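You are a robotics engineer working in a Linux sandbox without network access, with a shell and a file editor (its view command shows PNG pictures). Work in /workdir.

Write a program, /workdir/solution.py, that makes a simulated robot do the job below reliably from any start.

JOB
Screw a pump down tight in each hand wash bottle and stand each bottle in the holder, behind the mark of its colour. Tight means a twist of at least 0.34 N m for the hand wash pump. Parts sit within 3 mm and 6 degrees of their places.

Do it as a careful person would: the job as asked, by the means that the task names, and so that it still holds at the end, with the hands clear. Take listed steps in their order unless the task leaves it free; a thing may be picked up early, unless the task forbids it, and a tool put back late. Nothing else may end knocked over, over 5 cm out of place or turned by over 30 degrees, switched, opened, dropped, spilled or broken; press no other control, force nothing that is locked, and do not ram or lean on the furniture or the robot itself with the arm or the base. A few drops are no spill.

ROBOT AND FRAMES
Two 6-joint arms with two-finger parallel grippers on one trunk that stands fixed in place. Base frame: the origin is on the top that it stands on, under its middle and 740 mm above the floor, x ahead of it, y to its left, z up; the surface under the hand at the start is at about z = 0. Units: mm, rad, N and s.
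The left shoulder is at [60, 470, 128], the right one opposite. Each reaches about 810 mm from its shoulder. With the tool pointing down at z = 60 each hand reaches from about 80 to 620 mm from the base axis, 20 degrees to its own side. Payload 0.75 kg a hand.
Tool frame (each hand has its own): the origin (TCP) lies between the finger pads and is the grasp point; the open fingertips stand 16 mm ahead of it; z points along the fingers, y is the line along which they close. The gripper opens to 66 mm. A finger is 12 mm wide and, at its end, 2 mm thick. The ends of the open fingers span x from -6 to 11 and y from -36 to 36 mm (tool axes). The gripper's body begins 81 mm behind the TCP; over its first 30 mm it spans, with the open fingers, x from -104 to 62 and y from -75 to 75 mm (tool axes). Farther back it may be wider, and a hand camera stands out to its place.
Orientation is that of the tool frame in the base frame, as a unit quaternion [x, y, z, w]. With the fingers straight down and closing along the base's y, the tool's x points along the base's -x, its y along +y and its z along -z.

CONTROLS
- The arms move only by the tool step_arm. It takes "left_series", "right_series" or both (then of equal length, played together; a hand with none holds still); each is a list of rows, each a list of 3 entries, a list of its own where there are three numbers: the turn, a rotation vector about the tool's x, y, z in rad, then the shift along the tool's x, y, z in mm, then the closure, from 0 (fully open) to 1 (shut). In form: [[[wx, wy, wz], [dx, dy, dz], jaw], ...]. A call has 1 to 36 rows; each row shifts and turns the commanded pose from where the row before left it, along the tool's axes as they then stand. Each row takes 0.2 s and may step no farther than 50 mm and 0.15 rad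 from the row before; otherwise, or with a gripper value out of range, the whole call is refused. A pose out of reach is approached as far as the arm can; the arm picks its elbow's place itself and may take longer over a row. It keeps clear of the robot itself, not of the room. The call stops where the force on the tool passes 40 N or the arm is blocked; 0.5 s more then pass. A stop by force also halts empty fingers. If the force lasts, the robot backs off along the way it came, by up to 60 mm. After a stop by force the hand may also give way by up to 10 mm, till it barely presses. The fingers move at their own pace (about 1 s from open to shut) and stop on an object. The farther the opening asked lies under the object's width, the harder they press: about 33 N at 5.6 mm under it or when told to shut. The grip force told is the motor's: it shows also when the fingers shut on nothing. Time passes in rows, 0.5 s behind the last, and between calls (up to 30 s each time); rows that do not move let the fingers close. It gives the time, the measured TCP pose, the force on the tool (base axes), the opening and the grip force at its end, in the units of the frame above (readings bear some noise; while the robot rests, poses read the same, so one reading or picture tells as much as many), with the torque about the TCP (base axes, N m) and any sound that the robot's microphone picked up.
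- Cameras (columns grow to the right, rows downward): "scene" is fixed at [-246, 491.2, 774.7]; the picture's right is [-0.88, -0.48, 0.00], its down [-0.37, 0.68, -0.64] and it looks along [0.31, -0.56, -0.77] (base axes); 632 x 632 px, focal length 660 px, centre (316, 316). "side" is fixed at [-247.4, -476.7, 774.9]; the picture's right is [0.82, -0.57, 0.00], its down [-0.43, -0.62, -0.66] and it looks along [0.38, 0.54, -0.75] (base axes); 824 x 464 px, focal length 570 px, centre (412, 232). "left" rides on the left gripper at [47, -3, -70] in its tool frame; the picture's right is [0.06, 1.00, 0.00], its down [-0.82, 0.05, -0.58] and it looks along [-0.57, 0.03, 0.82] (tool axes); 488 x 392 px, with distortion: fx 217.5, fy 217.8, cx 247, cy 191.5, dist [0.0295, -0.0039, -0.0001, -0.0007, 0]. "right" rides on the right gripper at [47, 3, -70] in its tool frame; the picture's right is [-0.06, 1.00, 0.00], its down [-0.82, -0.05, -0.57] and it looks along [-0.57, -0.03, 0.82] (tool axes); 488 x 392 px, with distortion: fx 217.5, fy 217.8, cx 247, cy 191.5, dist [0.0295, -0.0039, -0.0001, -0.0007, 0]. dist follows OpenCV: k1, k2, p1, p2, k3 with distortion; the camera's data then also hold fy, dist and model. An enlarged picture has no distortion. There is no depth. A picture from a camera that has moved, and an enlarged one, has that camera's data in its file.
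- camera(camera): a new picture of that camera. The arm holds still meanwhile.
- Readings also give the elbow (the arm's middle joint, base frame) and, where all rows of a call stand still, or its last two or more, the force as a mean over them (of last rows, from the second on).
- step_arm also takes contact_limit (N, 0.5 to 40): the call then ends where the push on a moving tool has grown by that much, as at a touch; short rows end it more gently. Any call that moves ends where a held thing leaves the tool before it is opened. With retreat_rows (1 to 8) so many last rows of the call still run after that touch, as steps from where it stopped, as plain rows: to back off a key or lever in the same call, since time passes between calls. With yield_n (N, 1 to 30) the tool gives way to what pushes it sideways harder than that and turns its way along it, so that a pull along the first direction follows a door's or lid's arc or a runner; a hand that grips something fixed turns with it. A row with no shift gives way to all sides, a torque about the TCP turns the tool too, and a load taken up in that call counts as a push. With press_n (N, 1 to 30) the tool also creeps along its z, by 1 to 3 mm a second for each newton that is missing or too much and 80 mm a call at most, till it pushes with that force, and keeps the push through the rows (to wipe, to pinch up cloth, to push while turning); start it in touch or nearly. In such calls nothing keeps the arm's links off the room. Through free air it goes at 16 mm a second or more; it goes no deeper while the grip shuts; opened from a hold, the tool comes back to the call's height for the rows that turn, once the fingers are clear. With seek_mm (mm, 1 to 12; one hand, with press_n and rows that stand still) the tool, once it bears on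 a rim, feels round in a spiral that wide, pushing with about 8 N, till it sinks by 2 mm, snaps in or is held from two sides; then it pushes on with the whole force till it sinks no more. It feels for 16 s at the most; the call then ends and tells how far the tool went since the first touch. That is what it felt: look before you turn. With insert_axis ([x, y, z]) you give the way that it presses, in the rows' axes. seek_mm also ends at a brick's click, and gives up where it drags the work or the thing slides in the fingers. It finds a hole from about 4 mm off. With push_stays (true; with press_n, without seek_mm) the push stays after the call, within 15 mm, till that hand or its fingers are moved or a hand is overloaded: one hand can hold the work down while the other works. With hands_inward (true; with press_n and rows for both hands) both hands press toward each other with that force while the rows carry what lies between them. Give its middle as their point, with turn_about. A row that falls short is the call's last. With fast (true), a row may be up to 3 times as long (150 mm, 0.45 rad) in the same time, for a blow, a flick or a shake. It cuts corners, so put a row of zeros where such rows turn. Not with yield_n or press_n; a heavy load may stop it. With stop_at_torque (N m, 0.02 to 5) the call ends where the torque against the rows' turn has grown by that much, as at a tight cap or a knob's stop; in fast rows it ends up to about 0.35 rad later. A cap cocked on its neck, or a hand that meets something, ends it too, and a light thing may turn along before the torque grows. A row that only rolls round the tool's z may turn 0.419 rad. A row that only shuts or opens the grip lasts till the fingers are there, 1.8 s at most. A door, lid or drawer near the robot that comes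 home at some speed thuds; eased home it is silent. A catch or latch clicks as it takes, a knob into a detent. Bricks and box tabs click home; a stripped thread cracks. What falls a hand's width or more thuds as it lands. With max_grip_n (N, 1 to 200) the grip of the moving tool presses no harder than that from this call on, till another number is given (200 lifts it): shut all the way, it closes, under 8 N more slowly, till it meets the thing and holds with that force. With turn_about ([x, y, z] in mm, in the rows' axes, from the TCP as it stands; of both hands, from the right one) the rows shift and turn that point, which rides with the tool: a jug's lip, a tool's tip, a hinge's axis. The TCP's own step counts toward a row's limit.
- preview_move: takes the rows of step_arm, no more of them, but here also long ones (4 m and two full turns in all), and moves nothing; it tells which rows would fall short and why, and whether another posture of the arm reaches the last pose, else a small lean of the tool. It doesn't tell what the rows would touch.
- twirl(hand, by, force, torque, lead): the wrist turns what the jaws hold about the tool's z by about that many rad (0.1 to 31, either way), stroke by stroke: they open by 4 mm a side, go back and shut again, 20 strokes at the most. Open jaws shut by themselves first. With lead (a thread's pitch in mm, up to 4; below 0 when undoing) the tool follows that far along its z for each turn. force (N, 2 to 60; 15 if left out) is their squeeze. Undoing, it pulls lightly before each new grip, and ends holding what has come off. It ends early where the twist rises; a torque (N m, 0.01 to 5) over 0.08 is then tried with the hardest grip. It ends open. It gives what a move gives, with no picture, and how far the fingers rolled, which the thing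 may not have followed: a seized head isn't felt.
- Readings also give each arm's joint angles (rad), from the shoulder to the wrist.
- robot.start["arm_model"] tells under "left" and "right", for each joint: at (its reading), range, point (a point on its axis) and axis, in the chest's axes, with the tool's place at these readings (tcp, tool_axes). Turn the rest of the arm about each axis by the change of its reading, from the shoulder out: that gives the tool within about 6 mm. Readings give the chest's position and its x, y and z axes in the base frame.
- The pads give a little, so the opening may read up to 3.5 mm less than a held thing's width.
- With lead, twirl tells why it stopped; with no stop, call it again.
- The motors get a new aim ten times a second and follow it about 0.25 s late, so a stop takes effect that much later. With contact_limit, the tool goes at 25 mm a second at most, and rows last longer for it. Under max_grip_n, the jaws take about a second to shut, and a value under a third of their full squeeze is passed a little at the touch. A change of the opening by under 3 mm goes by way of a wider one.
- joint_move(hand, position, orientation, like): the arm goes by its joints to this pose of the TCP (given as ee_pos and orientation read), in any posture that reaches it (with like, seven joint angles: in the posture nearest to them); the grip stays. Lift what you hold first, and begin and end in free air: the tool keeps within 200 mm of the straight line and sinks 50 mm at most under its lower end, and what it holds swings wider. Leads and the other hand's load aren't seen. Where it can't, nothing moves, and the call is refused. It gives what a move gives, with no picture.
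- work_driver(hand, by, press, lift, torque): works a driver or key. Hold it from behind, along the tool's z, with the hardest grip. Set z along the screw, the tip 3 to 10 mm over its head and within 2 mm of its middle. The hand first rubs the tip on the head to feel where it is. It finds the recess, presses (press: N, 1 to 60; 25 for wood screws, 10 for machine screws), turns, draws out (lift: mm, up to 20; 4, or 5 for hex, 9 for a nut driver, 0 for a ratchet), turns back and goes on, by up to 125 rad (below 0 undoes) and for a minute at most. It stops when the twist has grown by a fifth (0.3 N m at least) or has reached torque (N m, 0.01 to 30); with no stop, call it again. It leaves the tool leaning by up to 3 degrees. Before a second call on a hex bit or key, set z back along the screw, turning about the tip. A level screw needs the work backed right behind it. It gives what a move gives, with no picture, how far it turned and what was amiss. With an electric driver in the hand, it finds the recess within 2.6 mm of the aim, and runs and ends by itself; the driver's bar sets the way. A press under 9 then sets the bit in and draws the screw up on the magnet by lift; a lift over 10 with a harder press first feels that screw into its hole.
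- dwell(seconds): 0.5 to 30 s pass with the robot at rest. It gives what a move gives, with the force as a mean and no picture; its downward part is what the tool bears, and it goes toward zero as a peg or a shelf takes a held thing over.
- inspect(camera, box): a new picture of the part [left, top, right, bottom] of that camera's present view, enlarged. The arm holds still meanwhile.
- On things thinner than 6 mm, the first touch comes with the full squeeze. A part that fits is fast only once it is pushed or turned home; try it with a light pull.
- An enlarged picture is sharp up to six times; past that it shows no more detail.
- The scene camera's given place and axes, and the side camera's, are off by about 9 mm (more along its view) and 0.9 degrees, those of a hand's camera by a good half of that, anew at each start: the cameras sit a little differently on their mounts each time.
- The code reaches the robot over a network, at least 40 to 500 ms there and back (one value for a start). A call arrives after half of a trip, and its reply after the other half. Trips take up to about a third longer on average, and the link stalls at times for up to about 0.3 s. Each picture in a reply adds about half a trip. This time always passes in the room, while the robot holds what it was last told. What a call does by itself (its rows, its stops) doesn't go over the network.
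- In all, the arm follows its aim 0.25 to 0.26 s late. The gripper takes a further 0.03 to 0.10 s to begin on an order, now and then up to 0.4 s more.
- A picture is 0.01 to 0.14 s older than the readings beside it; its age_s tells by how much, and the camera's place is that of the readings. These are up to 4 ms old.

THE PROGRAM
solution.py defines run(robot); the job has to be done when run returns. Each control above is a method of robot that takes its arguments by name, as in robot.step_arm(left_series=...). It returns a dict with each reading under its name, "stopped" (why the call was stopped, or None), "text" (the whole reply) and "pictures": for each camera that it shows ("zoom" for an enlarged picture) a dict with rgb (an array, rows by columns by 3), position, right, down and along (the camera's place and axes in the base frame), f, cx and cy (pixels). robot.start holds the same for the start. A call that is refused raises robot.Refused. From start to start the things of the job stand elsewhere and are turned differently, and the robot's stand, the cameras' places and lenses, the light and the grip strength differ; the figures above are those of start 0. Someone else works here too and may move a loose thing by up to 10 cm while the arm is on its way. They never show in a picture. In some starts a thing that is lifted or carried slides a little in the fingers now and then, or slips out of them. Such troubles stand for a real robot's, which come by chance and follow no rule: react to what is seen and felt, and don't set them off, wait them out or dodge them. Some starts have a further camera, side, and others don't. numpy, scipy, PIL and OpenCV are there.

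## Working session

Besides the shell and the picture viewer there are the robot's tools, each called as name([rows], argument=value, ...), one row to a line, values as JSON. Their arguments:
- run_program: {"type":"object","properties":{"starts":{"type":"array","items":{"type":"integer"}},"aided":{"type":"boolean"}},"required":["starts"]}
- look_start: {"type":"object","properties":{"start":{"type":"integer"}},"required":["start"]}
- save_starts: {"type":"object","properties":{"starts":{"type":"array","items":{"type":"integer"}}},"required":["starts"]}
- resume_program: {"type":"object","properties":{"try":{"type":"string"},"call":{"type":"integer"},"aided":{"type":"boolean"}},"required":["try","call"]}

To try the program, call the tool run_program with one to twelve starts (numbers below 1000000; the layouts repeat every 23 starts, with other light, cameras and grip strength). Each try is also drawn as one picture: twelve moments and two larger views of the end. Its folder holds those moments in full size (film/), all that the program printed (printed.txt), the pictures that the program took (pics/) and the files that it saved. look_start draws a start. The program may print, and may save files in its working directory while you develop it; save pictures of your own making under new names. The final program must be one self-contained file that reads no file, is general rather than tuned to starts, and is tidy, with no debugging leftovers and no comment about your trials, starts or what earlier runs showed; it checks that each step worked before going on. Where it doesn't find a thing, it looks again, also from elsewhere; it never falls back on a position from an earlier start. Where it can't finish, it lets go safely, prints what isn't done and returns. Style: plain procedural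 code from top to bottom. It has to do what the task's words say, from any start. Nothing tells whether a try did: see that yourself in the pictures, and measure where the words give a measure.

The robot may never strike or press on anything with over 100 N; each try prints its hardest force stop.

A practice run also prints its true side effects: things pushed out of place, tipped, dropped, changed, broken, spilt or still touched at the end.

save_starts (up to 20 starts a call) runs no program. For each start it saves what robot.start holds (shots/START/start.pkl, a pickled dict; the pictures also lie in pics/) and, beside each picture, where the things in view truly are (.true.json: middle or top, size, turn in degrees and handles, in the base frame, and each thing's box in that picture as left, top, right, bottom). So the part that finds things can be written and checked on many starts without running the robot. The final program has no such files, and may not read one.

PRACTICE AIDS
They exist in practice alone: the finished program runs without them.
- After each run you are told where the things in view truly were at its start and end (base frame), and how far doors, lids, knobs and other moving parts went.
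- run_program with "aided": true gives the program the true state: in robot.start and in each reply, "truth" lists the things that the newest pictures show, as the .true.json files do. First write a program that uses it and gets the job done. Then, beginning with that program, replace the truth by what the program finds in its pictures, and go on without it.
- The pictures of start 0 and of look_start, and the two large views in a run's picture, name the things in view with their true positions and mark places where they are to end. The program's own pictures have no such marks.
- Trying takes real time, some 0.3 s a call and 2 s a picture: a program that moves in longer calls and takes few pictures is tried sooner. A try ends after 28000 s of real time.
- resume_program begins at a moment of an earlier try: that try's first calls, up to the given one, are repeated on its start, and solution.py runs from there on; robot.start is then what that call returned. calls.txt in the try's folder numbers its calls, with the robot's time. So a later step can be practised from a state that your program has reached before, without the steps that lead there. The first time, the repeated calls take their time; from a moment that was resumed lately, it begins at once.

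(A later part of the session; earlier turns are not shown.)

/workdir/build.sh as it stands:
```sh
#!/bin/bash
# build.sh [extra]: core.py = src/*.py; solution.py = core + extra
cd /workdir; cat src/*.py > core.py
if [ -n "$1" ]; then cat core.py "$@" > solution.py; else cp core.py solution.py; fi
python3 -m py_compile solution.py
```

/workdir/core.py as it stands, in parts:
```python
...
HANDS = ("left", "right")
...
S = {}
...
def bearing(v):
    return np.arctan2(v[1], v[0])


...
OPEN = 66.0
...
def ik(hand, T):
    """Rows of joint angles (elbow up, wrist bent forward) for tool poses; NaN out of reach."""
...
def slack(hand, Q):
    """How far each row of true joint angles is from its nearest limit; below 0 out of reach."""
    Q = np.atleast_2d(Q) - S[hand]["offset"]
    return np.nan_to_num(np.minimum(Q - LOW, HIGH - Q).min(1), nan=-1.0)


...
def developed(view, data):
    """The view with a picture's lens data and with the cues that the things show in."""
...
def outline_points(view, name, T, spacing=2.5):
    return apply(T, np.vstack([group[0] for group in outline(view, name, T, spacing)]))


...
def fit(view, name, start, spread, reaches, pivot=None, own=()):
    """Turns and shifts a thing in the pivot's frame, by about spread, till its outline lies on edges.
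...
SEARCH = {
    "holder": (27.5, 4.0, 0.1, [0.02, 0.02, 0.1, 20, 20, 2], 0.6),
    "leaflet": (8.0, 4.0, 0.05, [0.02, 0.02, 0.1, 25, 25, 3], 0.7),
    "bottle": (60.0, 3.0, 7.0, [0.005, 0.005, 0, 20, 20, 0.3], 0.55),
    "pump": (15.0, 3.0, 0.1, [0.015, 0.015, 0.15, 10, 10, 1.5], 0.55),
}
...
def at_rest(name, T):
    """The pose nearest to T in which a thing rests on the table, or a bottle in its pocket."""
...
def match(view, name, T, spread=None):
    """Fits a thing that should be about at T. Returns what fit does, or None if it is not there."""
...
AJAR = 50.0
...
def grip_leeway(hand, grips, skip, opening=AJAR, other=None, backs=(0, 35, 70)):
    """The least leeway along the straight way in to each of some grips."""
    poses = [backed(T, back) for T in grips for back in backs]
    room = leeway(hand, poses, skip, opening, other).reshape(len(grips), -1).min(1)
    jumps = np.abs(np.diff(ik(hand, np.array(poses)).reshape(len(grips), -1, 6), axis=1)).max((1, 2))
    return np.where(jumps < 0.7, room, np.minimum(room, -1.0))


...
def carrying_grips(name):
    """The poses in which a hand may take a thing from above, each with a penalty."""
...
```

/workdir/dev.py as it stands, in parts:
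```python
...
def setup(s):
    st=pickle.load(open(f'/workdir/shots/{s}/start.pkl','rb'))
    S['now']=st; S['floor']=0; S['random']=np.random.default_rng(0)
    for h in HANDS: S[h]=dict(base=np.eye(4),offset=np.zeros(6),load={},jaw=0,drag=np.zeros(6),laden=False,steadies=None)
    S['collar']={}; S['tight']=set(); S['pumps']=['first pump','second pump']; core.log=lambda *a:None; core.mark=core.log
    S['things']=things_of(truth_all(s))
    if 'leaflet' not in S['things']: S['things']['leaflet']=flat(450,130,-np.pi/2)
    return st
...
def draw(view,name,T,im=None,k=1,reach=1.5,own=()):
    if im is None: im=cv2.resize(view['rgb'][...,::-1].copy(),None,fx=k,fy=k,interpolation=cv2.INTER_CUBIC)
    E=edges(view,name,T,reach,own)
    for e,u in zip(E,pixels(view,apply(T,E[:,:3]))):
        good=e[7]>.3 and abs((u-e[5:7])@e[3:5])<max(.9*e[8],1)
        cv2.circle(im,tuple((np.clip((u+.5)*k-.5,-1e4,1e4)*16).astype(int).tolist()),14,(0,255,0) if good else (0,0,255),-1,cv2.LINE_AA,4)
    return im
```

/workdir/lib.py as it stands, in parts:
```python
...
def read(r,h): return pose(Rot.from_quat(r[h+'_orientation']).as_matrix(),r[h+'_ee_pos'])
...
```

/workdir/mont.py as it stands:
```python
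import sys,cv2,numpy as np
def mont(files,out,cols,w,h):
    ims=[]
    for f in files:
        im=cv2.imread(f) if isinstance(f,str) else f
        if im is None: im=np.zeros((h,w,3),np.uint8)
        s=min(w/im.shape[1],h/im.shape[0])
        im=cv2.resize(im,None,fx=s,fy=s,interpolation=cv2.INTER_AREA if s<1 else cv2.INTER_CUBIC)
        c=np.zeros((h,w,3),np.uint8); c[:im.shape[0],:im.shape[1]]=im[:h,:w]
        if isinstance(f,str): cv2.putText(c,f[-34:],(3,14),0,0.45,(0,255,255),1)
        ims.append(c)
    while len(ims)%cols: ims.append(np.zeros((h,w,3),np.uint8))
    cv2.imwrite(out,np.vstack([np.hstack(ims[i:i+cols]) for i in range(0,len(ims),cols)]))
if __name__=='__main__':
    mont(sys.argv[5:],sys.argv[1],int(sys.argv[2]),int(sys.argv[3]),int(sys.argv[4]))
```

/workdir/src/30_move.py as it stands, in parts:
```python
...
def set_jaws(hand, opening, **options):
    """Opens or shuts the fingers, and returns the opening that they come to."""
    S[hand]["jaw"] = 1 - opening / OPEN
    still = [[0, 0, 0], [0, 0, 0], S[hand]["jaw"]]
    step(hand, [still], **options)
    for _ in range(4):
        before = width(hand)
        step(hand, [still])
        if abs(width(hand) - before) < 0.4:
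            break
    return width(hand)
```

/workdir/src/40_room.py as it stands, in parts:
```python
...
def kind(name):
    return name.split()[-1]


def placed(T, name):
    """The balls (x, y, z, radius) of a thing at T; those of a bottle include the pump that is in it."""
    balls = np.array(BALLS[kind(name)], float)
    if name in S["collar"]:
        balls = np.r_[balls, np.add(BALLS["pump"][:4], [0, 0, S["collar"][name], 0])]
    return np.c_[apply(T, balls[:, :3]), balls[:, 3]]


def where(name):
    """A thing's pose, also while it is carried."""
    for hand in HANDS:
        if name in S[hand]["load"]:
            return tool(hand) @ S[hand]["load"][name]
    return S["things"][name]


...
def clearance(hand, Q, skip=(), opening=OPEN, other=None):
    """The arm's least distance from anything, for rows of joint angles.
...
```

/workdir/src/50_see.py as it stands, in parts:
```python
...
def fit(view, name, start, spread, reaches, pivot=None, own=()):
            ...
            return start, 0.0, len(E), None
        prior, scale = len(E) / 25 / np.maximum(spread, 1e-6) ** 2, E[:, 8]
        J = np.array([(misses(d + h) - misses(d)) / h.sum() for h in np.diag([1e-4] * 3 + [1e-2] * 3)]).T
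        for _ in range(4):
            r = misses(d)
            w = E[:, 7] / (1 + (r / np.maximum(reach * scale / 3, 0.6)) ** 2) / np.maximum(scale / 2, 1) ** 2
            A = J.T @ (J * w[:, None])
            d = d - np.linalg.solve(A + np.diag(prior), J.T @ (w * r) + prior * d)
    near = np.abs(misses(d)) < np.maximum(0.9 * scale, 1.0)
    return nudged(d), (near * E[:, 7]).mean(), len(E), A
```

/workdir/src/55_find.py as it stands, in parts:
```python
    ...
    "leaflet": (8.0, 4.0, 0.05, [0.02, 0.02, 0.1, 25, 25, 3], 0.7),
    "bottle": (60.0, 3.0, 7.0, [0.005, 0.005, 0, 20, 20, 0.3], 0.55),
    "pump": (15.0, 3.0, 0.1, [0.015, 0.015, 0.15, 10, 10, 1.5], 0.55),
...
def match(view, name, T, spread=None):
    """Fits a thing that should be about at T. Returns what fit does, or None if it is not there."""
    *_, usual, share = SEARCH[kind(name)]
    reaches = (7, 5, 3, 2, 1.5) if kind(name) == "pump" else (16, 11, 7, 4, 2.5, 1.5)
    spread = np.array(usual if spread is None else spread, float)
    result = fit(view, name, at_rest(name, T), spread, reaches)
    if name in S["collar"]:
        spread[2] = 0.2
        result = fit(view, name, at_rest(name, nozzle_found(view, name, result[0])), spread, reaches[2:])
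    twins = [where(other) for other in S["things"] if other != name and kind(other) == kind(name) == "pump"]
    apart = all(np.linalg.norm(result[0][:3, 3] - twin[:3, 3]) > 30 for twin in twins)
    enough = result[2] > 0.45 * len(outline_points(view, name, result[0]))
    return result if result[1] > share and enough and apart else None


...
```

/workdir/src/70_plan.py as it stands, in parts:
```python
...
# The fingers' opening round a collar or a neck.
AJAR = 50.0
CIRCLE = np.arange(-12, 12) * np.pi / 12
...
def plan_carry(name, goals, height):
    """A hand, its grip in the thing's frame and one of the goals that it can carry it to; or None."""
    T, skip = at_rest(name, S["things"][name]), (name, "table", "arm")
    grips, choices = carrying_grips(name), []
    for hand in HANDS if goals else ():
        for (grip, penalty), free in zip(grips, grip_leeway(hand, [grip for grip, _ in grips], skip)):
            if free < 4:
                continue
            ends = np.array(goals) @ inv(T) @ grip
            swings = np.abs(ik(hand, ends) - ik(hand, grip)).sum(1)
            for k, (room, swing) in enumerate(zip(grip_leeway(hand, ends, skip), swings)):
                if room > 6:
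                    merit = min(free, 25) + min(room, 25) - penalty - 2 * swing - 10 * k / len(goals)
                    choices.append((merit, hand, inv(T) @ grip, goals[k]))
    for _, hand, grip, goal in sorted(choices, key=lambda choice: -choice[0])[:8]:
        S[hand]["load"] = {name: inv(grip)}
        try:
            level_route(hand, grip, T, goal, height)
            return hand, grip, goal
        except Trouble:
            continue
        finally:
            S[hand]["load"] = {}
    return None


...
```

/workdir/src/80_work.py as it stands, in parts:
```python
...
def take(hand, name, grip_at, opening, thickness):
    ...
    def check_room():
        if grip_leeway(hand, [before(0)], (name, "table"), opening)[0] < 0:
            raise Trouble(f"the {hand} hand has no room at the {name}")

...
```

```bash
cd /workdir; grep -v "TEXT" runs/019_start8/printed.txt | head -120 | cut -c1-220
```

```text
  21.5 #8 cal left 0 0.98 [-14.16   8.6    3.36] 0.06
  27.1 #10 cal left 0 0.92 [-2.4  -4.81  2.1 ] 0.28
  33.2 #12 cal left 0 1.00 [-0.39  1.96 -2.56] 0.39
  38.4 #15 cal left 0 1.00 [ 0.24  0.36 -0.21] 0.83
  50.2 #18 cal left 0 1.00 [ 0.03 -0.34  0.05] 0.77
  62.8 #21 cal right 0 1.00 [-3.33  2.08  1.41] 0.77
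  67.1 #23 cal right 0 1.00 [0.41 7.94 0.41] 0.77
  71.8 #25 cal right 0 1.00 [ 1.03 -0.48  0.17] 0.78
  82.2 #28 cal right 0 1.00 [ 1.22 -0.63 -0.51] 0.76
  89.7 #30 cal right 0 0.97 [0.41 0.32 0.52] 0.76
 103.7 #35 cal left 0 0.99 [-1.25  0.   -0.37] 1.04
 109.3 #38 cal left 0 0.99 [-0.07 -0.71 -0.28] 1.09
 115.7 #42 cal left 0 0.96 [0.03 0.02 0.66] 1.25
 122.5 #46 cal left 0 1.00 [-0.24 -0.18 -0.11] 1.14
 126.5 #48 cal left 0 1.00 [ 0.06 -0.01 -0.1 ] 1.31
 144.3 #56 cal right 0 1.00 [ 0.02 -0.02  0.16] 1.31
 149.7 #59 cal right 0 1.00 [0.2  0.56 0.17] 1.30
 155.4 #62 cal right 0 1.00 [-0.64 -0.54 -0.83] 1.31
 165.4 #65 cal right 0 1.00 [ 0.51 -0.09  0.26] 1.31
 170.1 #67 cal right 0 0.98 [-0.28 -0.23  0.95] 1.42
 177.4 #71    refind left leaflet ([ 14.91 -10.08  -3.07] 0.93 87)
 177.4 #71    refind left holder ([-0.45  1.3   0.15] 1.00 352)
 177.4 #71    refind left blue bottle ([-13.04   0.49  -0.02] 0.86 160)
 177.4 #71    refind left purple bottle ([-14.23  -7.19  -0.  ] 0.86 152)
 177.4 #71    refind left first pump None
 177.4 #71    refind left second pump None
 177.4 #72    refind right leaflet ([ 0.01 12.18  1.7 ] 0.96 89)
 177.4 #72    refind right holder ([ 0.47 -1.11  0.06] 1.00 352)
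 177.4 #72    refind right blue bottle ([-0.79 -0.99  0.01] 0.82 85)
 177.4 #72    refind right first pump None
 177.4 #72    refind right second pump None
 188.6 #74    refind left first pump None
 194.2 #77    refind left first pump None
 200.9 #81    refind left first pump None
 207.3 #84    refind left first pump None
 214.6 #87    refind left first pump None
 220.1 #90    refind left first pump None
Trouble: the first pump was not found
Traceback (most recent call last):
  File "solution.py", line 1703, in run
    work(attempt)
    ~~~~^^^^^^^^^
  File "solution.py", line 1681, in work
    survey()
    ~~~~~~^^
  File "solution.py", line 999, in survey
    examine(name)
    ~~~~~~~^^^^^^
  File "solution.py", line 984, in examine
    raise Trouble(f"the {name} was not found")
<run_path>.Trouble: the first pump was not found
 220.1 #90 MARK trouble cpu 30 {'holder': [184.3, -58.5, 0.2], 'leaflet': [385.9, -45.3, -1.5], 'blue bottle': [63.5, -138.3, -0.0], 'purple bottle': [105.2, 127.5, 0.0], 'second pump': [121.5, 269.3, 15.9]}
 230.3 #92 MARK let go cpu 30 {'holder': [184.3, -58.5, 0.2], 'leaflet': [385.9, -45.3, -1.5], 'blue bottle': [63.5, -138.3, -0.0], 'purple bottle': [105.2, 127.5, 0.0], 'second pump': [121.5, 269.3, 15.9]}
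 230.3 #94    refind left leaflet ([  0.4  -11.01  -2.45] 0.95 87)
 230.3 #94    refind left holder ([ 0.09  2.34 -0.17] 1.00 352)
 230.3 #94    refind left blue bottle ([ 1.38  2.07 -0.01] 0.87 160)
 230.3 #94    refind left purple bottle ([ 0.5   0.75 -0.01] 0.86 152)
 230.3 #94    refind left first pump None
 230.3 #94    refind left second pump None
 230.3 #95    refind right leaflet ([-0.69 10.66  2.19] 0.97 88)
 230.3 #95    refind right holder ([-0.38 -2.71  0.13] 1.00 352)
 230.3 #95    refind right blue bottle ([-1.46 -3.16  0.01] 0.88 85)
 230.3 #95    refind right first pump None
 230.3 #95    refind right second pump None
 238.4 #97    refind left first pump None
 243.9 #100    refind left first pump None
 250.2 #103    refind left first pump None
 257.9 #106    refind left first pump None
 264.2 #109    refind left first pump None
 270.7 #112    refind left first pump None
Trouble: the first pump was not found
Traceback (most recent call last):
  File "solution.py", line 1703, in run
    work(attempt)
    ~~~~^^^^^^^^^
  File "solution.py", line 1681, in work
    survey()
    ~~~~~~^^
  File "solution.py", line 999, in survey
    examine(name)
    ~~~~~~~^^^^^^
  File "solution.py", line 984, in examine
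    raise Trouble(f"the {name} was not found")
<run_path>.Trouble: the first pump was not found
 270.7 #112 MARK trouble cpu 46 {'holder': [184.0, -58.8, 0.2], 'leaflet': [385.6, -45.6, -1.8], 'blue bottle': [63.4, -139.4, -0.0], 'purple bottle': [105.7, 128.2, -0.0], 'second pump': [121.5, 269.3, 15.9]}
 281.8 #114 MARK let go cpu 46 {'holder': [184.0, -58.8, 0.2], 'leaflet': [385.6, -45.6, -1.8], 'blue bottle': [63.4, -139.4, -0.0], 'purple bottle': [105.7, 128.2, -0.0], 'second pump': [121.5, 269.3, 15.9]}
 281.8 #116    refind left leaflet ([  0.49 -11.75  -1.67] 0.97 86)
 281.8 #116    refind left holder ([ 0.02  2.32 -0.03] 1.00 352)
 281.8 #116    refind left blue bottle ([ 0.62  2.54 -0.01] 0.82 160)
 281.8 #116    refind left purple bottle ([-0.08 -0.21  0.01] 0.85 151)
 281.8 #116    refind left first pump None
 281.8 #116    refind left second pump None
 281.8 #117    refind right leaflet ([-0.73 11.45  1.49] 0.97 88)
 281.8 #117    refind right holder ([-0.23 -2.84 -0.02] 1.00 352)
 281.8 #117    refind right blue bottle ([-0.76 -2.81  0.01] 0.85 86)
 281.8 #117    refind right first pump None
 281.8 #117    refind right second pump None
 290.9 #119    refind left first pump None
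 296.8 #122    refind left first pump None
 308.4 #126    refind left first pump None
 317.8 #129    refind left first pump None
 324.2 #132    refind left first pump None
 331.5 #135    refind left first pump None
Trouble: the first pump was not found
Traceback (most recent call last):
  File "solution.py", line 1703, in run
    work(attempt)
    ~~~~^^^^^^^^^
  File "solution.py", line 1681, in work
    survey()
    ~~~~~~^^
  File "solution.py", line 999, in survey
    examine(name)
    ~~~~~~~^^^^^^
  File "solution.py", line 984, in examine
    raise Trouble(f"the {name} was not found")
<run_path>.Trouble: the first pump was not found
 331.5 #135 MARK trouble cpu 63 {'holder': [183.8, -59.3, 0.1], 'leaflet': [385.3, -45.9, -1.9], 'blue bottle': [63.3, -139.6, -0.0], 'purple bottle': [105.6, 128.0, 0.0], 'second pump': [121.5, 269.3, 15.9]}
 340.2 #137 MARK let go cpu 64 {'holder': [183.8, -59.3, 0.1], 'leaflet': [385.3, -45.9, -1.9], 'blue bottle': [63.3, -139.6, -0.0], 'purple bottle': [105.6, 128.0, 0.0], 'second pump': [121.5, 269.3, 15.9]}
 340.2 #139    refind left leaflet ([  0.11 -11.8   -1.47] 0.99 87)
```

```bash
cd /workdir && grep -v "TEXT" runs/019_start10/printed.txt | head -120 | cut -c1-220
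```

```text
  24.5 #8 cal left 0 0.96 [ -0.13 -20.06  -4.57] 0.03
  29.4 #10 cal left 0 0.99 [ 4.83  6.38 -0.65] 0.28
  43.3 #14 cal left 0 0.96 [ 0.15  2.55 -1.53] 0.15
  49.5 #16 cal left 0 1.00 [-1.14 -1.9   1.24] 0.50
  53.2 #18 cal left 0 0.98 [-0.13  0.47 -0.05] 0.53
  67.7 #21 cal right 0 0.98 [-2.68  5.24  6.39] 0.53
  72.9 #23 cal right 0 1.00 [-7.24  0.35 -0.64] 0.55
  87.2 #27 cal right 0 0.99 [-0.68  4.91  3.01] 0.55
  94.4 #29 cal right 0 1.00 [-0.27  0.18  0.57] 0.58
  99.4 #31 cal right 0 0.99 [-0.13  0.03 -0.23] 0.57
 113.7 #36 cal left 0 0.98 [-0.35 -0.68 -0.46] 1.08
 117.1 #38 cal left 0 1.00 [ 0.48 -1.97  0.2 ] 2.02
 122.9 #41 cal left 0 0.98 [ 0.31 -1.2   0.95] 1.60
 127.9 #44 cal left 0 0.97 [ 0.26  0.28 -0.62] 1.49
 140.1 #50 cal left 0 0.99 [-0.22 -0.09  0.63] 1.50
 152.9 #54 cal right 0 1.00 [ 0.51  0.12 -0.26] 1.50
 157.9 #57 cal right 0 1.00 [-0.36  0.62  0.19] 1.50
 163.5 #59 cal right 0 1.00 [-0.41 -0.61 -0.64] 1.50
 169.4 #62 cal right 0 1.00 [-0.21 -0.03 -0.56] 1.50
 182.0 #67 cal right 0 0.99 [-0.17  0.34  0.14] 1.50
 188.8 #71    refind left leaflet ([ 10.67 -18.35  -2.74] 0.97 98)
 188.8 #71    refind left holder ([ 1.39  2.53 -0.1 ] 1.00 352)
 188.8 #71    refind left blue bottle ([ 13.2  -12.73   0.01] 0.91 159)
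 188.8 #71    refind left purple bottle ([ 10.01 -14.67  -0.  ] 0.80 68)
 188.8 #71    refind left first pump ([  9.61 -15.89  -0.12] 0.88 197)
 188.8 #71    refind left second pump ([-11.73   2.47  -0.39] 0.82 118)
 188.8 #72    refind right blue bottle ([-2.46 -7.32  0.  ] 0.85 151)
 188.8 #72    refind right second pump ([-1.45 -2.99  0.35] 0.74 198)
 188.8 #74 MARK surveyed cpu 21 {'leaflet': [378.0, 104.3, -3.1], 'holder': [181.4, 26.1, -0.1], 'blue bottle': [164.6, -152.1, -0.0], 'purple bottle': [12.3, 146.4, 0.0], 'first pump': [90.2, 219.6, 15.8], 'second pump'
 188.8 #74 SHIFT second pump right [ 280.  -345.    15.8] 8.00 True
 207.1 #78    refind left leaflet ([-0.29  0.04 -0.19] 0.98 98)
 207.1 #78    refind left holder ([-0.38  0.52 -0.  ] 1.00 352)
 207.1 #78    refind left blue bottle ([ 1.89  6.87 -0.01] 0.88 159)
 207.1 #78    refind left first pump ([-0.2   0.33  0.01] 0.89 197)
 207.1 #79    refind right second pump ([-0.01 -0.41 -0.13] 0.83 162)
 207.1 #80    refind scene purple bottle ([ 0.5  -0.1  -0.02] 0.75 139)
 211.4 #82 sight right second pump ([ 104.93 -315.79   15.8 ] [ 0.22 -0.18 -0.  ] 0.93 195)
 214.1 #84 sight right second pump ([ 105.17 -315.57   15.73] [ 0.24  0.23 -0.07] 0.93 193)
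 217.4 #85 at grip [-0.    0.   -0.    0.04  0.25  0.47]
 219.9 #87 gripped [-0.    0.   -0.    0.23  0.51  0.83] F [0.8  0.81 4.26] M [-0.19 -0.02  0.08] w 30.40 33.20
 221.7 #89 in hand second pump [-0.35  0.01  0.08  0.56  0.47  0.77] [ 105.72 -315.37   23.7 ] 0.92 172 F [-0.4 -1.8 -2.6] M [ 0.1  -0.01  0.03] w 30.40 32.70
 226.6 #91 in hand second pump [-0.09  0.03 -0.04 -0.05  0.06 -0.05] [ 281.78 -344.58   23.33] 0.93 173 F [-3.  -2.2  0.3] M [-0.05  0.02 -0.08] w 30.40 33.30
 230.7 #93 down [ 0.83  0.58 -0.12] F [-0.2  0.5  6.2] M [-0.08  0.04 -0.09] w 30.40 32.80
 236.3 #97 sight right second pump ([ 281.12 -344.5    16.22] [ 0.29 -0.08  0.42] 0.92 195)
 236.3 #97 STATION blue bottle second pump right [ 160. -225.    0.] -1.31
 241.0 #98 SHIFT blue bottle right [ 160. -225.    0.] 8.00 True
 246.8 #100    refind left leaflet ([ 0.34  0.1  -0.01] 0.98 98)
 246.8 #100    refind left holder ([0.37 0.16 0.04] 1.00 352)
 246.8 #100    refind left blue bottle ([ 2.79  5.69 -0.01] 0.92 159)
 246.8 #100    refind left first pump ([ 0.13 -0.04 -0.01] 0.89 197)
 246.8 #100    refind left second pump ([ 1.59  3.61 -0.56] 0.81 211)
 246.8 #101    refind scene purple bottle ([ 0.56 -0.07 -0.02] 0.75 139)
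 246.8 #102 sight right blue bottle ([ 165.62 -151.68    0.08] [1.04 0.46 0.09] 0.94 118)
 250.8 #104 sight right blue bottle ([ 165.57 -151.33   -0.01] [-0.05  0.34 -0.09] 0.97 117)
 255.1 #106 at grip [ 0.01  0.   -0.   -0.5  -0.63  0.26]
 258.0 #108 gripped [ 0.01  0.   -0.   -0.41 -0.72  0.37] F [0.81 1.61 0.93] M [-0.07  0.05  0.02] w 24.20 33.20
 259.8 #110 in hand blue bottle [-0.01 -0.06  0.59  0.   -0.61  0.12] [ 166.   -152.72    6.83] 0.95 95 F [ 0.3  0.6 -3.6] M [0.04 0.04 0.03] w 24.20 32.90
 262.9 #112 in hand blue bottle [-0.14  0.08  0.33 -0.12 -0.15  0.1 ] [ 161.14 -224.41    8.59] 0.96 96 F [-0.1  3.6 -0.7] M [-0.05  0.01 -0.05] w 24.20 33.00
 268.4 #115 down [1.59 0.64 0.82] F [ 0.9  1.8 -0.6] M [0.   0.02 0.01] w 24.20 32.60
 273.9 #119 sight right blue bottle ([ 161.62 -224.17    0.04] [0.03 0.18 0.04] 0.99 117)
 288.7 #123    refind right blue bottle ([-0.07  0.09 -0.03] 0.81 150)
 288.7 #123    refind right purple bottle None
 288.7 #123    refind right second pump ([ 0.58  0.69 -0.43] 0.86 207)
 288.7 #124    refind scene holder ([-2.86 -0.78 -0.47] 1.00 347)
 288.7 #124    refind scene purple bottle ([ 0.56 -0.06 -0.02] 0.75 139)
 288.7 #124    refind scene first pump ([ 0.75 -0.41 -0.01] 0.96 192)
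 288.7 #125    refind side leaflet ([-8.43 -3.13  2.59] 0.86 88)
 293.0 #127 sight left blue bottle ([ 160.17 -224.08    0.73] [-1.46  0.09  0.69] 0.87 127)
 295.9 #129 sight left blue bottle None
 295.9 #130    refind left blue bottle None
Trouble: the blue bottle is not where it was
Traceback (most recent call last):
  File "solution.py", line 1703, in run
    work(attempt)
    ~~~~^^^^^^^^^
  File "solution.py", line 1689, in work
    fit_pump(bottle)
    ~~~~~~~~^^^^^^^^
  File "solution.py", line 1602, in fit_pump
    steady(OTHER[top], bottle, azimuth)
    ~~~~~~^^^^^^^^^^^^^^^^^^^^^^^^^^^^^
  File "solution.py", line 1433, in steady
    take(hand, bottle, lambda T: side_grip(T[:3, 3], azimuth), OPEN, 55.5)
    ~~~~^^^^^^^^^^^^^^^^^^^^^^^^^^^^^^^^^^^^^^^^^^^^^^^^^^^^^^^^^^^^^^^^^^
  File "solution.py", line 1309, in take
    sight(hand, name)
    ~~~~~^^^^^^^^^^^^
  File "solution.py", line 1271, in sight
    raise Trouble(f"the {name} is not where it was")
<run_path>.Trouble: the blue bottle is not where it was
 295.9 #130 MARK trouble cpu 26 {'leaflet': [378.0, 104.3, -3.1], 'holder': [181.4, 26.1, -0.1], 'blue bottle': [160.2, -224.1, 0.7], 'purple bottle': [12.3, 146.4, 0.0], 'first pump': [90.2, 219.6, 15.8], 'second pump':
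Traceback (most recent call last):
  File "solution.py", line 1703, in run
    work(attempt)
    ~~~~^^^^^^^^^
  File "solution.py", line 1689, in work
    fit_pump(bottle)
    ~~~~~~~~^^^^^^^^
  File "solution.py", line 1602, in fit_pump
    steady(OTHER[top], bottle, azimuth)
    ~~~~~~^^^^^^^^^^^^^^^^^^^^^^^^^^^^^
  File "solution.py", line 1433, in steady
    take(hand, bottle, lambda T: side_grip(T[:3, 3], azimuth), OPEN, 55.5)
    ~~~~^^^^^^^^^^^^^^^^^^^^^^^^^^^^^^^^^^^^^^^^^^^^^^^^^^^^^^^^^^^^^^^^^^
  File "solution.py", line 1309, in take
    sight(hand, name)
    ~~~~~^^^^^^^^^^^^
  File "solution.py", line 1271, in sight
    raise Trouble(f"the {name} is not where it was")
<run_path>.Trouble: the blue bottle is not where it was

During handling of the above exception, another exception occurred:

Traceback (most recent call last):
  File "solution.py", line 1759, in run
    _run(Counting(robot)); mark('end')
```

View /workdir/runs/019_start8/film.png

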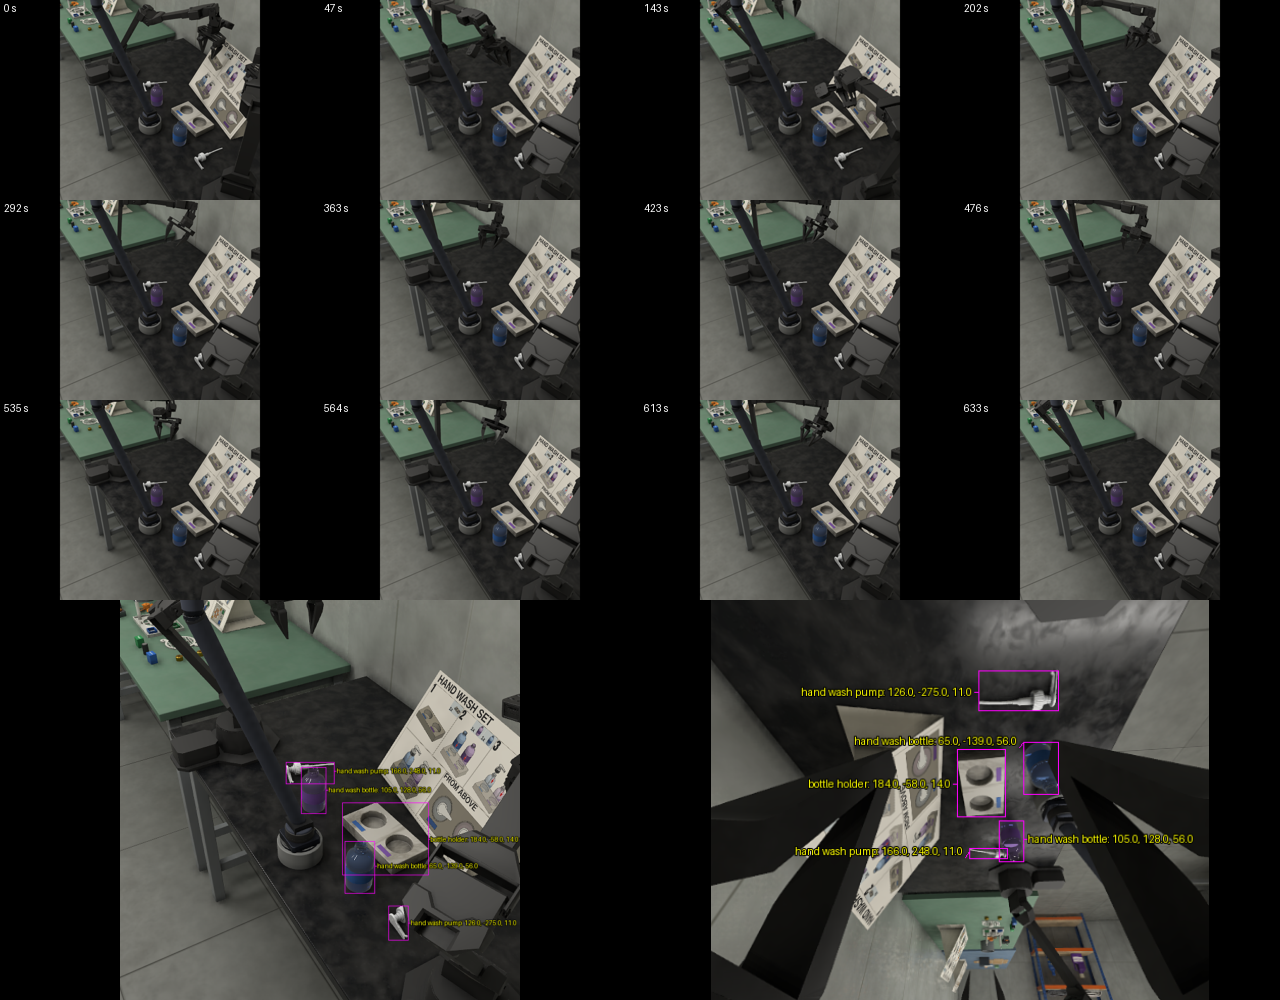

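```bash
cd /workdir && ls runs/019_start8 | head -20; ls runs/019_start8/pics | head -30; head -20 runs/019_start8/calls.txt | cut -c1-150; cat runs/019_start8/pics/*_scene.json | head -c 900
```

```text
calls.txt
film
film.png
pics
printed.txt
s112.pkl
s114.pkl
s135.pkl
s137.pkl
s159.pkl
s161.pkl
s183.pkl
s186.pkl
s208.pkl
s209.pkl
s229.pkl
s230.pkl
s250.pkl
s252.pkl
s90.pkl
000_left.json
000_left.png
000_right.json
000_right.png
000_scene.json
000_scene.png
000_side.json
000_side.png
007_scene.json
007_scene.png
008_side.json
008_side.png
011_left.json
011_left.png
014_left.json
014_left.png
017_left.json
017_left.png
021_left.json
021_left.png
025_left.json
025_left.png
030_right.json
030_right.png
032_right.json
032_right.png
035_right.json
035_right.png
039_right.json
039_right.png
1 2.9 s step_arm
2 5.3 s step_arm
3 10.0 s step_arm
4 14.4 s step_arm
5 14.6 s camera
6 15.8 s camera
7 21.5 s step_arm
8 21.8 s camera
9 27.1 s step_arm
10 27.4 s camera
11 33.2 s step_arm
12 33.4 s camera
13 37.2 s step_arm
14 38.4 s step_arm
15 38.6 s camera
16 47.0 s step_arm
17 50.2 s step_arm
18 50.4 s camera
19 57.7 s step_arm
20 62.8 s step_arm
{"position": [-392.7, -792.7, 884.6], "right": [0.868, -0.4966, 0.0], "down": [-0.3137, -0.5483, -0.7752], "along": [0.385, 0.6729, -0.6317], "f": 868.2, "cx": 316.0, "cy": 316.0, "age_s": 0.09}{"position": [-392.7, -792.7, 884.6], "right": [0.868, -0.4966, 0.0], "down": [-0.3137, -0.5483, -0.7752], "along": [0.385, 0.6729, -0.6317], "f": 868.2, "cx": 316.0, "cy": 316.0, "age_s": 0.064}{"position": [-392.7, -792.7, 884.6], "right": [0.868, -0.4966, 0.0], "down": [-0.3137, -0.5483, -0.7752], "along": [0.385, 0.6729, -0.6317], "f": 868.2, "cx": 316.0, "cy": 316.0, "age_s": 0.044}{"position": [-392.7, -792.7, 884.6], "right": [0.868, -0.4966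, 0.0], "down": [-0.3137, -0.5483, -0.7752], "along": [0.385, 0.6729, -0.6317], "f": 868.2, "cx": 316.0, "cy": 316.0, "age_s": 0.096}{"position": [-392.7, -792.7, 884.6], "right": [0.868, -0.4966, 0.0], "down": [-0.3137, -0.5483, -0.7752], "along": [0.38
```

```bash
cd /workdir && cat > rp.py <<'EOF'
from dev import *
import glob,os,re
def plog(*a): print(*a)
core.log=plog; core.mark=lambda *a:None
def load(run,call,state=True):
    """the view saved at that call, with the state as it was before"""
    run=glob.glob('/workdir/runs/'+run+'*')[0]
    calls=sorted(int(os.path.basename(f)[1:-4]) for f in glob.glob(run+'/v*.pkl'))
    pics=sorted([f for f in glob.glob(run+'/pics/*.png') if not os.path.basename(f).startswith('000')],key=lambda f:int(os.path.basename(f).split('_')[0]))
    v=pickle.load(open(f'{run}/v{call}.pkl','rb'))
    f=pics[calls.index(call)+len(pics)-len(calls)]
    v['rgb']=cv2.imread(f)[...,::-1].copy()
    view=developed(v,v); view['file']=f
    if state:
        S.setdefault('floor',0); S.setdefault('random',np.random.default_rng(0)); S.update(v['state'])
    return view
def state(run,call):
    run=glob.glob('/workdir/runs/'+run+'*')[0]
    S.update(pickle.load(open(f'{run}/s{call}.pkl','rb')))
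EOF
cat > a.py <<'EOF'
from rp import *
v=load('019_start8',71)
print({n:T[:3,3] for n,T in S['things'].items()}, v['file'])
v=load('019_start10',129); print(v['file'])
T=S['things']['blue bottle']
print(match(v,'blue bottle',T))
r=fit(v,'blue bottle',at_rest('blue bottle',T),np.array(SEARCH['bottle'][3]),(16, 11, 7, 4, 2.5, 1.5)); print(r[0][:3,3],r[1],r[2],len(outline_points(v,'blue bottle',r[0])))
a=draw(v,'blue bottle',r[0])
v=load('019_start10',127); b=draw(v,'blue bottle',S['things']['blue bottle'])
cv2.imwrite('v/a.png',a);cv2.imwrite('v/b.png',b)
EOF
python3 a.py && python3 mont.py v/m.png 2 700 700 v/b.png v/a.png
```

```text
{'holder': array([184.29, -58.65,   0.  ]), 'leaflet': array([370.95, -47.36,  -0.13]), 'blue bottle': array([  77.35, -137.78,    0.01]), 'purple bottle': array([119.44, 134.67,   0.  ]), 'first pump': array([150.63, 281.44,  15.54]), 'second pump': array([121.47, 269.34,  15.89])} /workdir/runs/019_start8/pics/093_left.png
/workdir/runs/019_start10/pics/158_zoom.png
None
[ 160.17 -224.02    0.25] 0.4998217744311062 135 135
```

View /workdir/v/m.png

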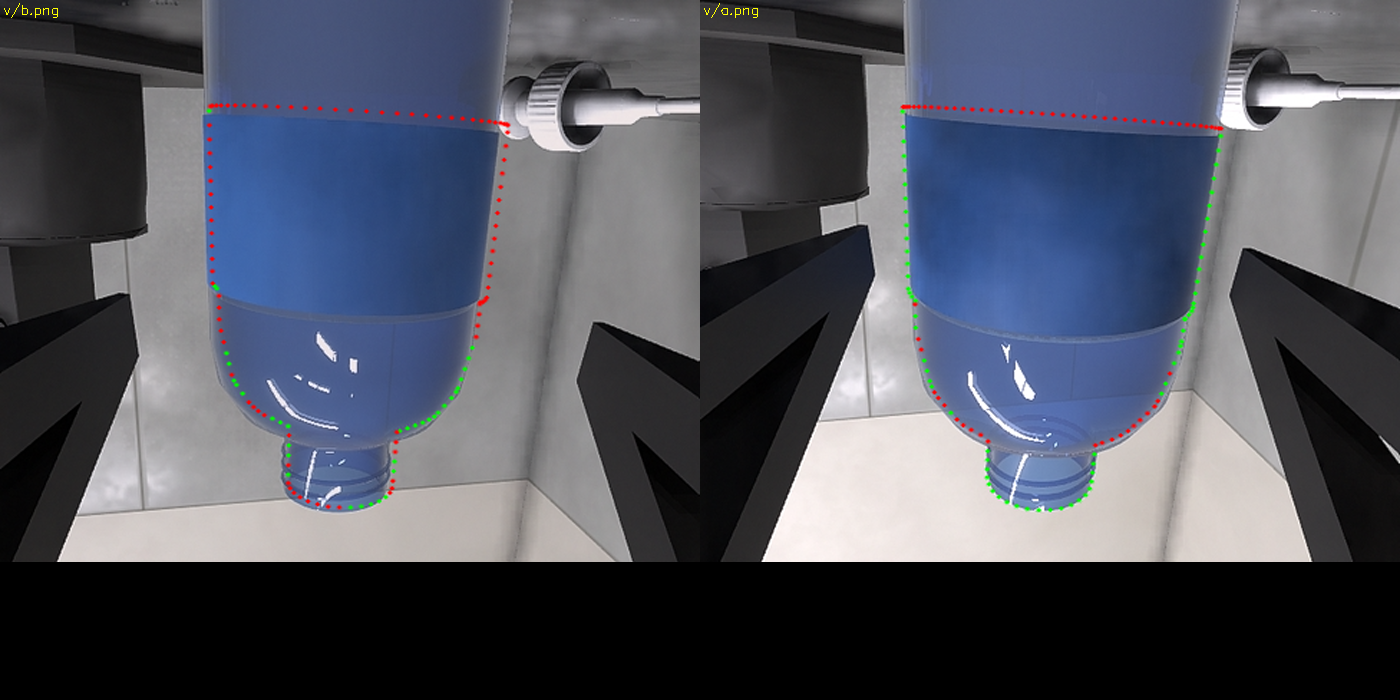

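```bash
cd /workdir && python3 - <<'EOF'
import re
def sub(f,a,b,n=1):
    s=open(f).read(); assert a in s,(f,a); open(f,'w').write(s.replace(a,b) if n==0 else s.replace(a,b,n))
sub('src/30_move.py','S[hand]["jaw"] = 1 - opening / OPEN','S[hand]["jaw"] = max(1 - opening / OPEN, 0.0)')
sub('src/55_find.py','''    twins = [where(other) for other in S["things"] if other != name and kind(other) == kind(name) == "pump"]
    apart = all(np.linalg.norm(result[0][:3, 3] - twin[:3, 3]) > 30 for twin in twins)
''','''    twins = [other for other in S["things"] if other != name and kind(other) == kind(name) == "pump"]
    apart = all(ball_gap(placed(result[0], name), placed(where(twin), twin)) > -4 for twin in twins)
''')
sub('src/40_room.py','''def where(name):''','''def ball_gap(a, b):
    return (cdist(a[:, :3], b[:, :3]) - a[:, 3:] - b[:, 3]).min()


def where(name):''')
sub('src/50_see.py','np.maximum(0.9 * scale, 1.0)','np.maximum(1.1 * scale, 1.0)')
sub('src/55_find.py','[0.005, 0.005, 0, 20, 20, 0.3], 0.55)','[0.005, 0.005, 0, 20, 20, 0.7], 0.55)')
EOF
cat > ed.py <<'EOF'
def sub(f,a,b,n=1):
    f='/workdir/src/'+f if not f.startswith('/') else f
    s=open(f).read(); assert a in s,(f,a); assert n==0 or s.count(a)==1,('multi',f,a); open(f,'w').write(s.replace(a,b))
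EOF
./build.sh; python3 a.py
cat > b.py <<'EOF'
from dev import *
st=setup(4)
for n,T in S['things'].items(): print(n,T[:3,3],np.degrees(bearing(T[:3,2])) if 'pump' in n else np.degrees(bearing(T[:3,0])))
name='second pump'
for hand in HANDS:
    g=carrying_grips(name)
    G=[x for x,_ in g]
    Q=ik(hand,np.array(G))
    print(hand,grip_leeway(hand,G,(name,'table','arm')))
    print(slack(hand,Q)); print(clearance(hand,Q,(name,'table','arm'),AJAR)); print(Q)
EOF
OPENBLAS_NUM_THREADS=1 python3 b.py; python3 mont.py v/m.png 2 700 700 shots/4/pics/000_scene.png shots/4/pics/000_left.png
```

```text
{'holder': array([184.29, -58.65,   0.  ]), 'leaflet': array([370.95, -47.36,  -0.13]), 'blue bottle': array([  77.35, -137.78,    0.01]), 'purple bottle': array([119.44, 134.67,   0.  ]), 'first pump': array([150.63, 281.44,  15.54]), 'second pump': array([121.47, 269.34,  15.89])} /workdir/runs/019_start8/pics/093_left.png
/workdir/runs/019_start10/pics/158_zoom.png
(array([[   1.  ,   -0.  ,   -0.  ,  160.38],
       [   0.  ,    1.  ,    0.  , -224.69],
       [   0.  ,   -0.  ,    1.  ,    2.11],
       [   0.  ,    0.  ,    0.  ,    1.  ]]), np.float64(0.8134322955731962), 135, array([[ 198942.26, -201177.07,   -1853.47,   -2774.32,   -2631.36,   -2141.16],
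       [-201177.07,  819426.73,     615.25,   10991.77,    2780.12,    -406.06],
       [  -1853.47,     615.25,     431.66,      34.56,      49.25,      -5.39],
       [  -2774.32,   10991.77,      34.56,     173.04,      45.08,      -2.17],
       [  -2631.36,    2780.12,      49.25,      45.08,      40.69,      21.71],
       [  -2141.16,    -406.06,      -5.39,      -2.17,      21.71,     100.63]]))
[ 160.38 -224.69    2.11] 0.8134322955731962 135 135
blue bottle [ 143. -130.    0.] 0.0
purple bottle [178. 231.   0.] 0.0
first pump [ 180.91 -238.94   15.29] -168.0
second pump [  1.72 347.23  15.29] 154.0
holder [145.  80.   0.] -80.0
leaflet [455. 113.   0.] -82.0
left [ -0.08  -0.09 -28.15 -53.34 -50.61 -20.48  -0.09  -0.07  -0.05  -4.1   -0.01  -0.04 -20.48 -50.61 -53.34 -28.15  -0.11  -0.11]
[0.3  0.26 0.24 0.22 0.21 0.22 0.23 0.26 0.17 0.17 0.26 0.23 0.22 0.21 0.22 0.24 0.26 0.3 ]
[-0.08 -0.09 -0.1  -0.11 -0.11 -0.1  -0.09 -0.07 -0.05 -4.1  -0.01 -0.04 -0.06 -0.08 -0.09 -0.1  -0.11 -0.11]
[[ 1.31 -0.16  2.7   0.51  1.07  0.5 ]
 [ 1.43 -0.28  2.74  0.45  1.    0.68]
 [ 1.6  -0.39  2.76  0.34  0.92  0.91]
 [ 1.79 -0.46  2.78  0.19  0.86  1.21]
 [ 2.01 -0.49  2.79 -0.    0.84  1.56]
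 [ 2.24 -0.46  2.78 -0.19  0.86  1.91]
 [ 2.44 -0.39  2.77 -0.35  0.92  2.22]
 [ 2.6  -0.29  2.74 -0.45  0.99  2.45]
 [ 2.73 -0.16  2.71 -0.51  1.07  2.63]
 [ 2.73 -0.16  2.71 -0.51  1.07 -0.51]
 [ 2.6  -0.29  2.74 -0.45  0.99 -0.69]
 [ 2.44 -0.39  2.77 -0.35  0.92 -0.93]
 [ 2.24 -0.46  2.78 -0.19  0.86 -1.23]
 [ 2.01 -0.49  2.79 -0.    0.84 -1.58]
 [ 1.79 -0.46  2.78  0.19  0.86 -1.93]
 [ 1.6  -0.39  2.76  0.34  0.92 -2.23]
 [ 1.43 -0.28  2.74  0.45  1.   -2.46]
 [ 1.31 -0.16  2.7   0.51  1.07 -2.64]]
right [-250. -250. -250. -250. -250. -250. -250. -250. -250. -250. -250. -250. -250. -250. -250. -250. -250. -250.]
[-1. -1. -1. -1. -1. -1. -1. -1. -1. -1. -1. -1. -1. -1. -1. -1. -1. -1.]
[68. 68. 68. 68. 68. 68. 68. 68. 68. 68. 68. 68. 68. 68. 68. 68. 68. 68.]
[[1.51  nan  nan  nan  nan  nan]
 [1.54  nan  nan  nan  nan  nan]
 [1.58  nan  nan  nan  nan  nan]
 [1.61  nan  nan  nan  nan  nan]
 [1.64  nan  nan  nan  nan  nan]
 [1.67  nan  nan  nan  nan  nan]
 [1.7   nan  nan  nan  nan  nan]
 [1.73  nan  nan  nan  nan  nan]
 [1.76  nan  nan  nan  nan  nan]
 [1.76  nan  nan  nan  nan  nan]
 [1.73  nan  nan  nan  nan  nan]
 [1.7   nan  nan  nan  nan  nan]
 [1.67  nan  nan  nan  nan  nan]
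 [1.64  nan  nan  nan  nan  nan]
 [1.61  nan  nan  nan  nan  nan]
 [1.58  nan  nan  nan  nan  nan]
 [1.54  nan  nan  nan  nan  nan]
 [1.51  nan  nan  nan  nan  nan]]
```

View /workdir/v/m.png

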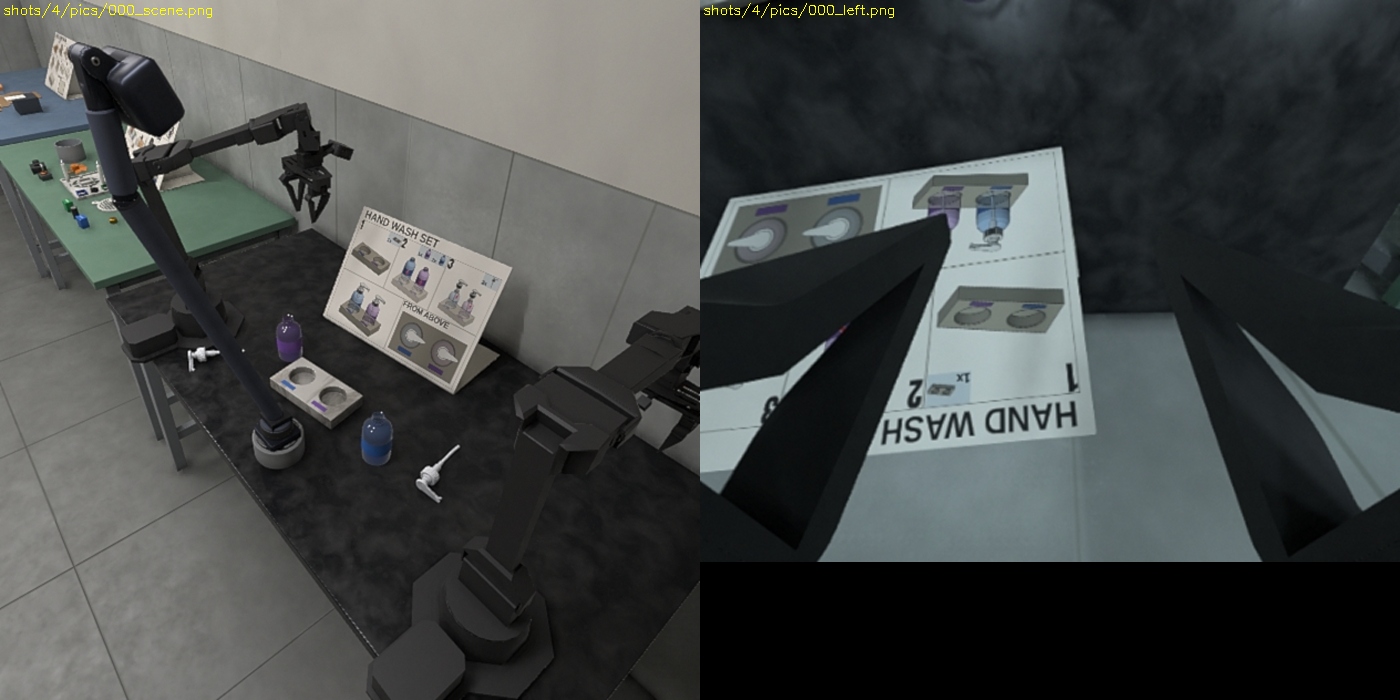

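```bash
cd /workdir && python3 - <<'EOF'
from ed import sub
sub('70_plan.py','AJAR = 50.0','AJAR = 45.0')
sub('70_plan.py','if free < 4:','if free < 0:')
sub('80_work.py','''(name, "table"), opening)[0] < 0:''','''(name, "table"), opening)[0] < -4:''')
EOF
./build.sh; OPENBLAS_NUM_THREADS=1 timeout 500 python3 t.py '[4,7,15]' 0; ./build.sh x_dev.py
```

```text
4 side 25 | second pump l t0.30 h8 (10,285) | purple bottle l t0.00 h8 (250,210) | side 26 | blue bottle r t0.30 h41 (143,128) | purple bottle l t0.00 h41 (159,34) 3s
7 blue bottle r t0.20 h41 (280,-210) | side 25 | second pump l t0.15 h8 (250,360) | side 20 | VIA blue bottle r t0.00 h41 (310,0) | blue bottle l t0.00 h41 (224,193) | purple bottle l t0.00 h41 (228,98) 10s
15 blue bottle r t0.00 h41 (220,-195) | side 22 | purple bottle l t0.00 h8 (-20,195) | side 28 | blue bottle r t0.30 h41 (205,112) | purple bottle l t0.00 h41 (193,18) 10s
```

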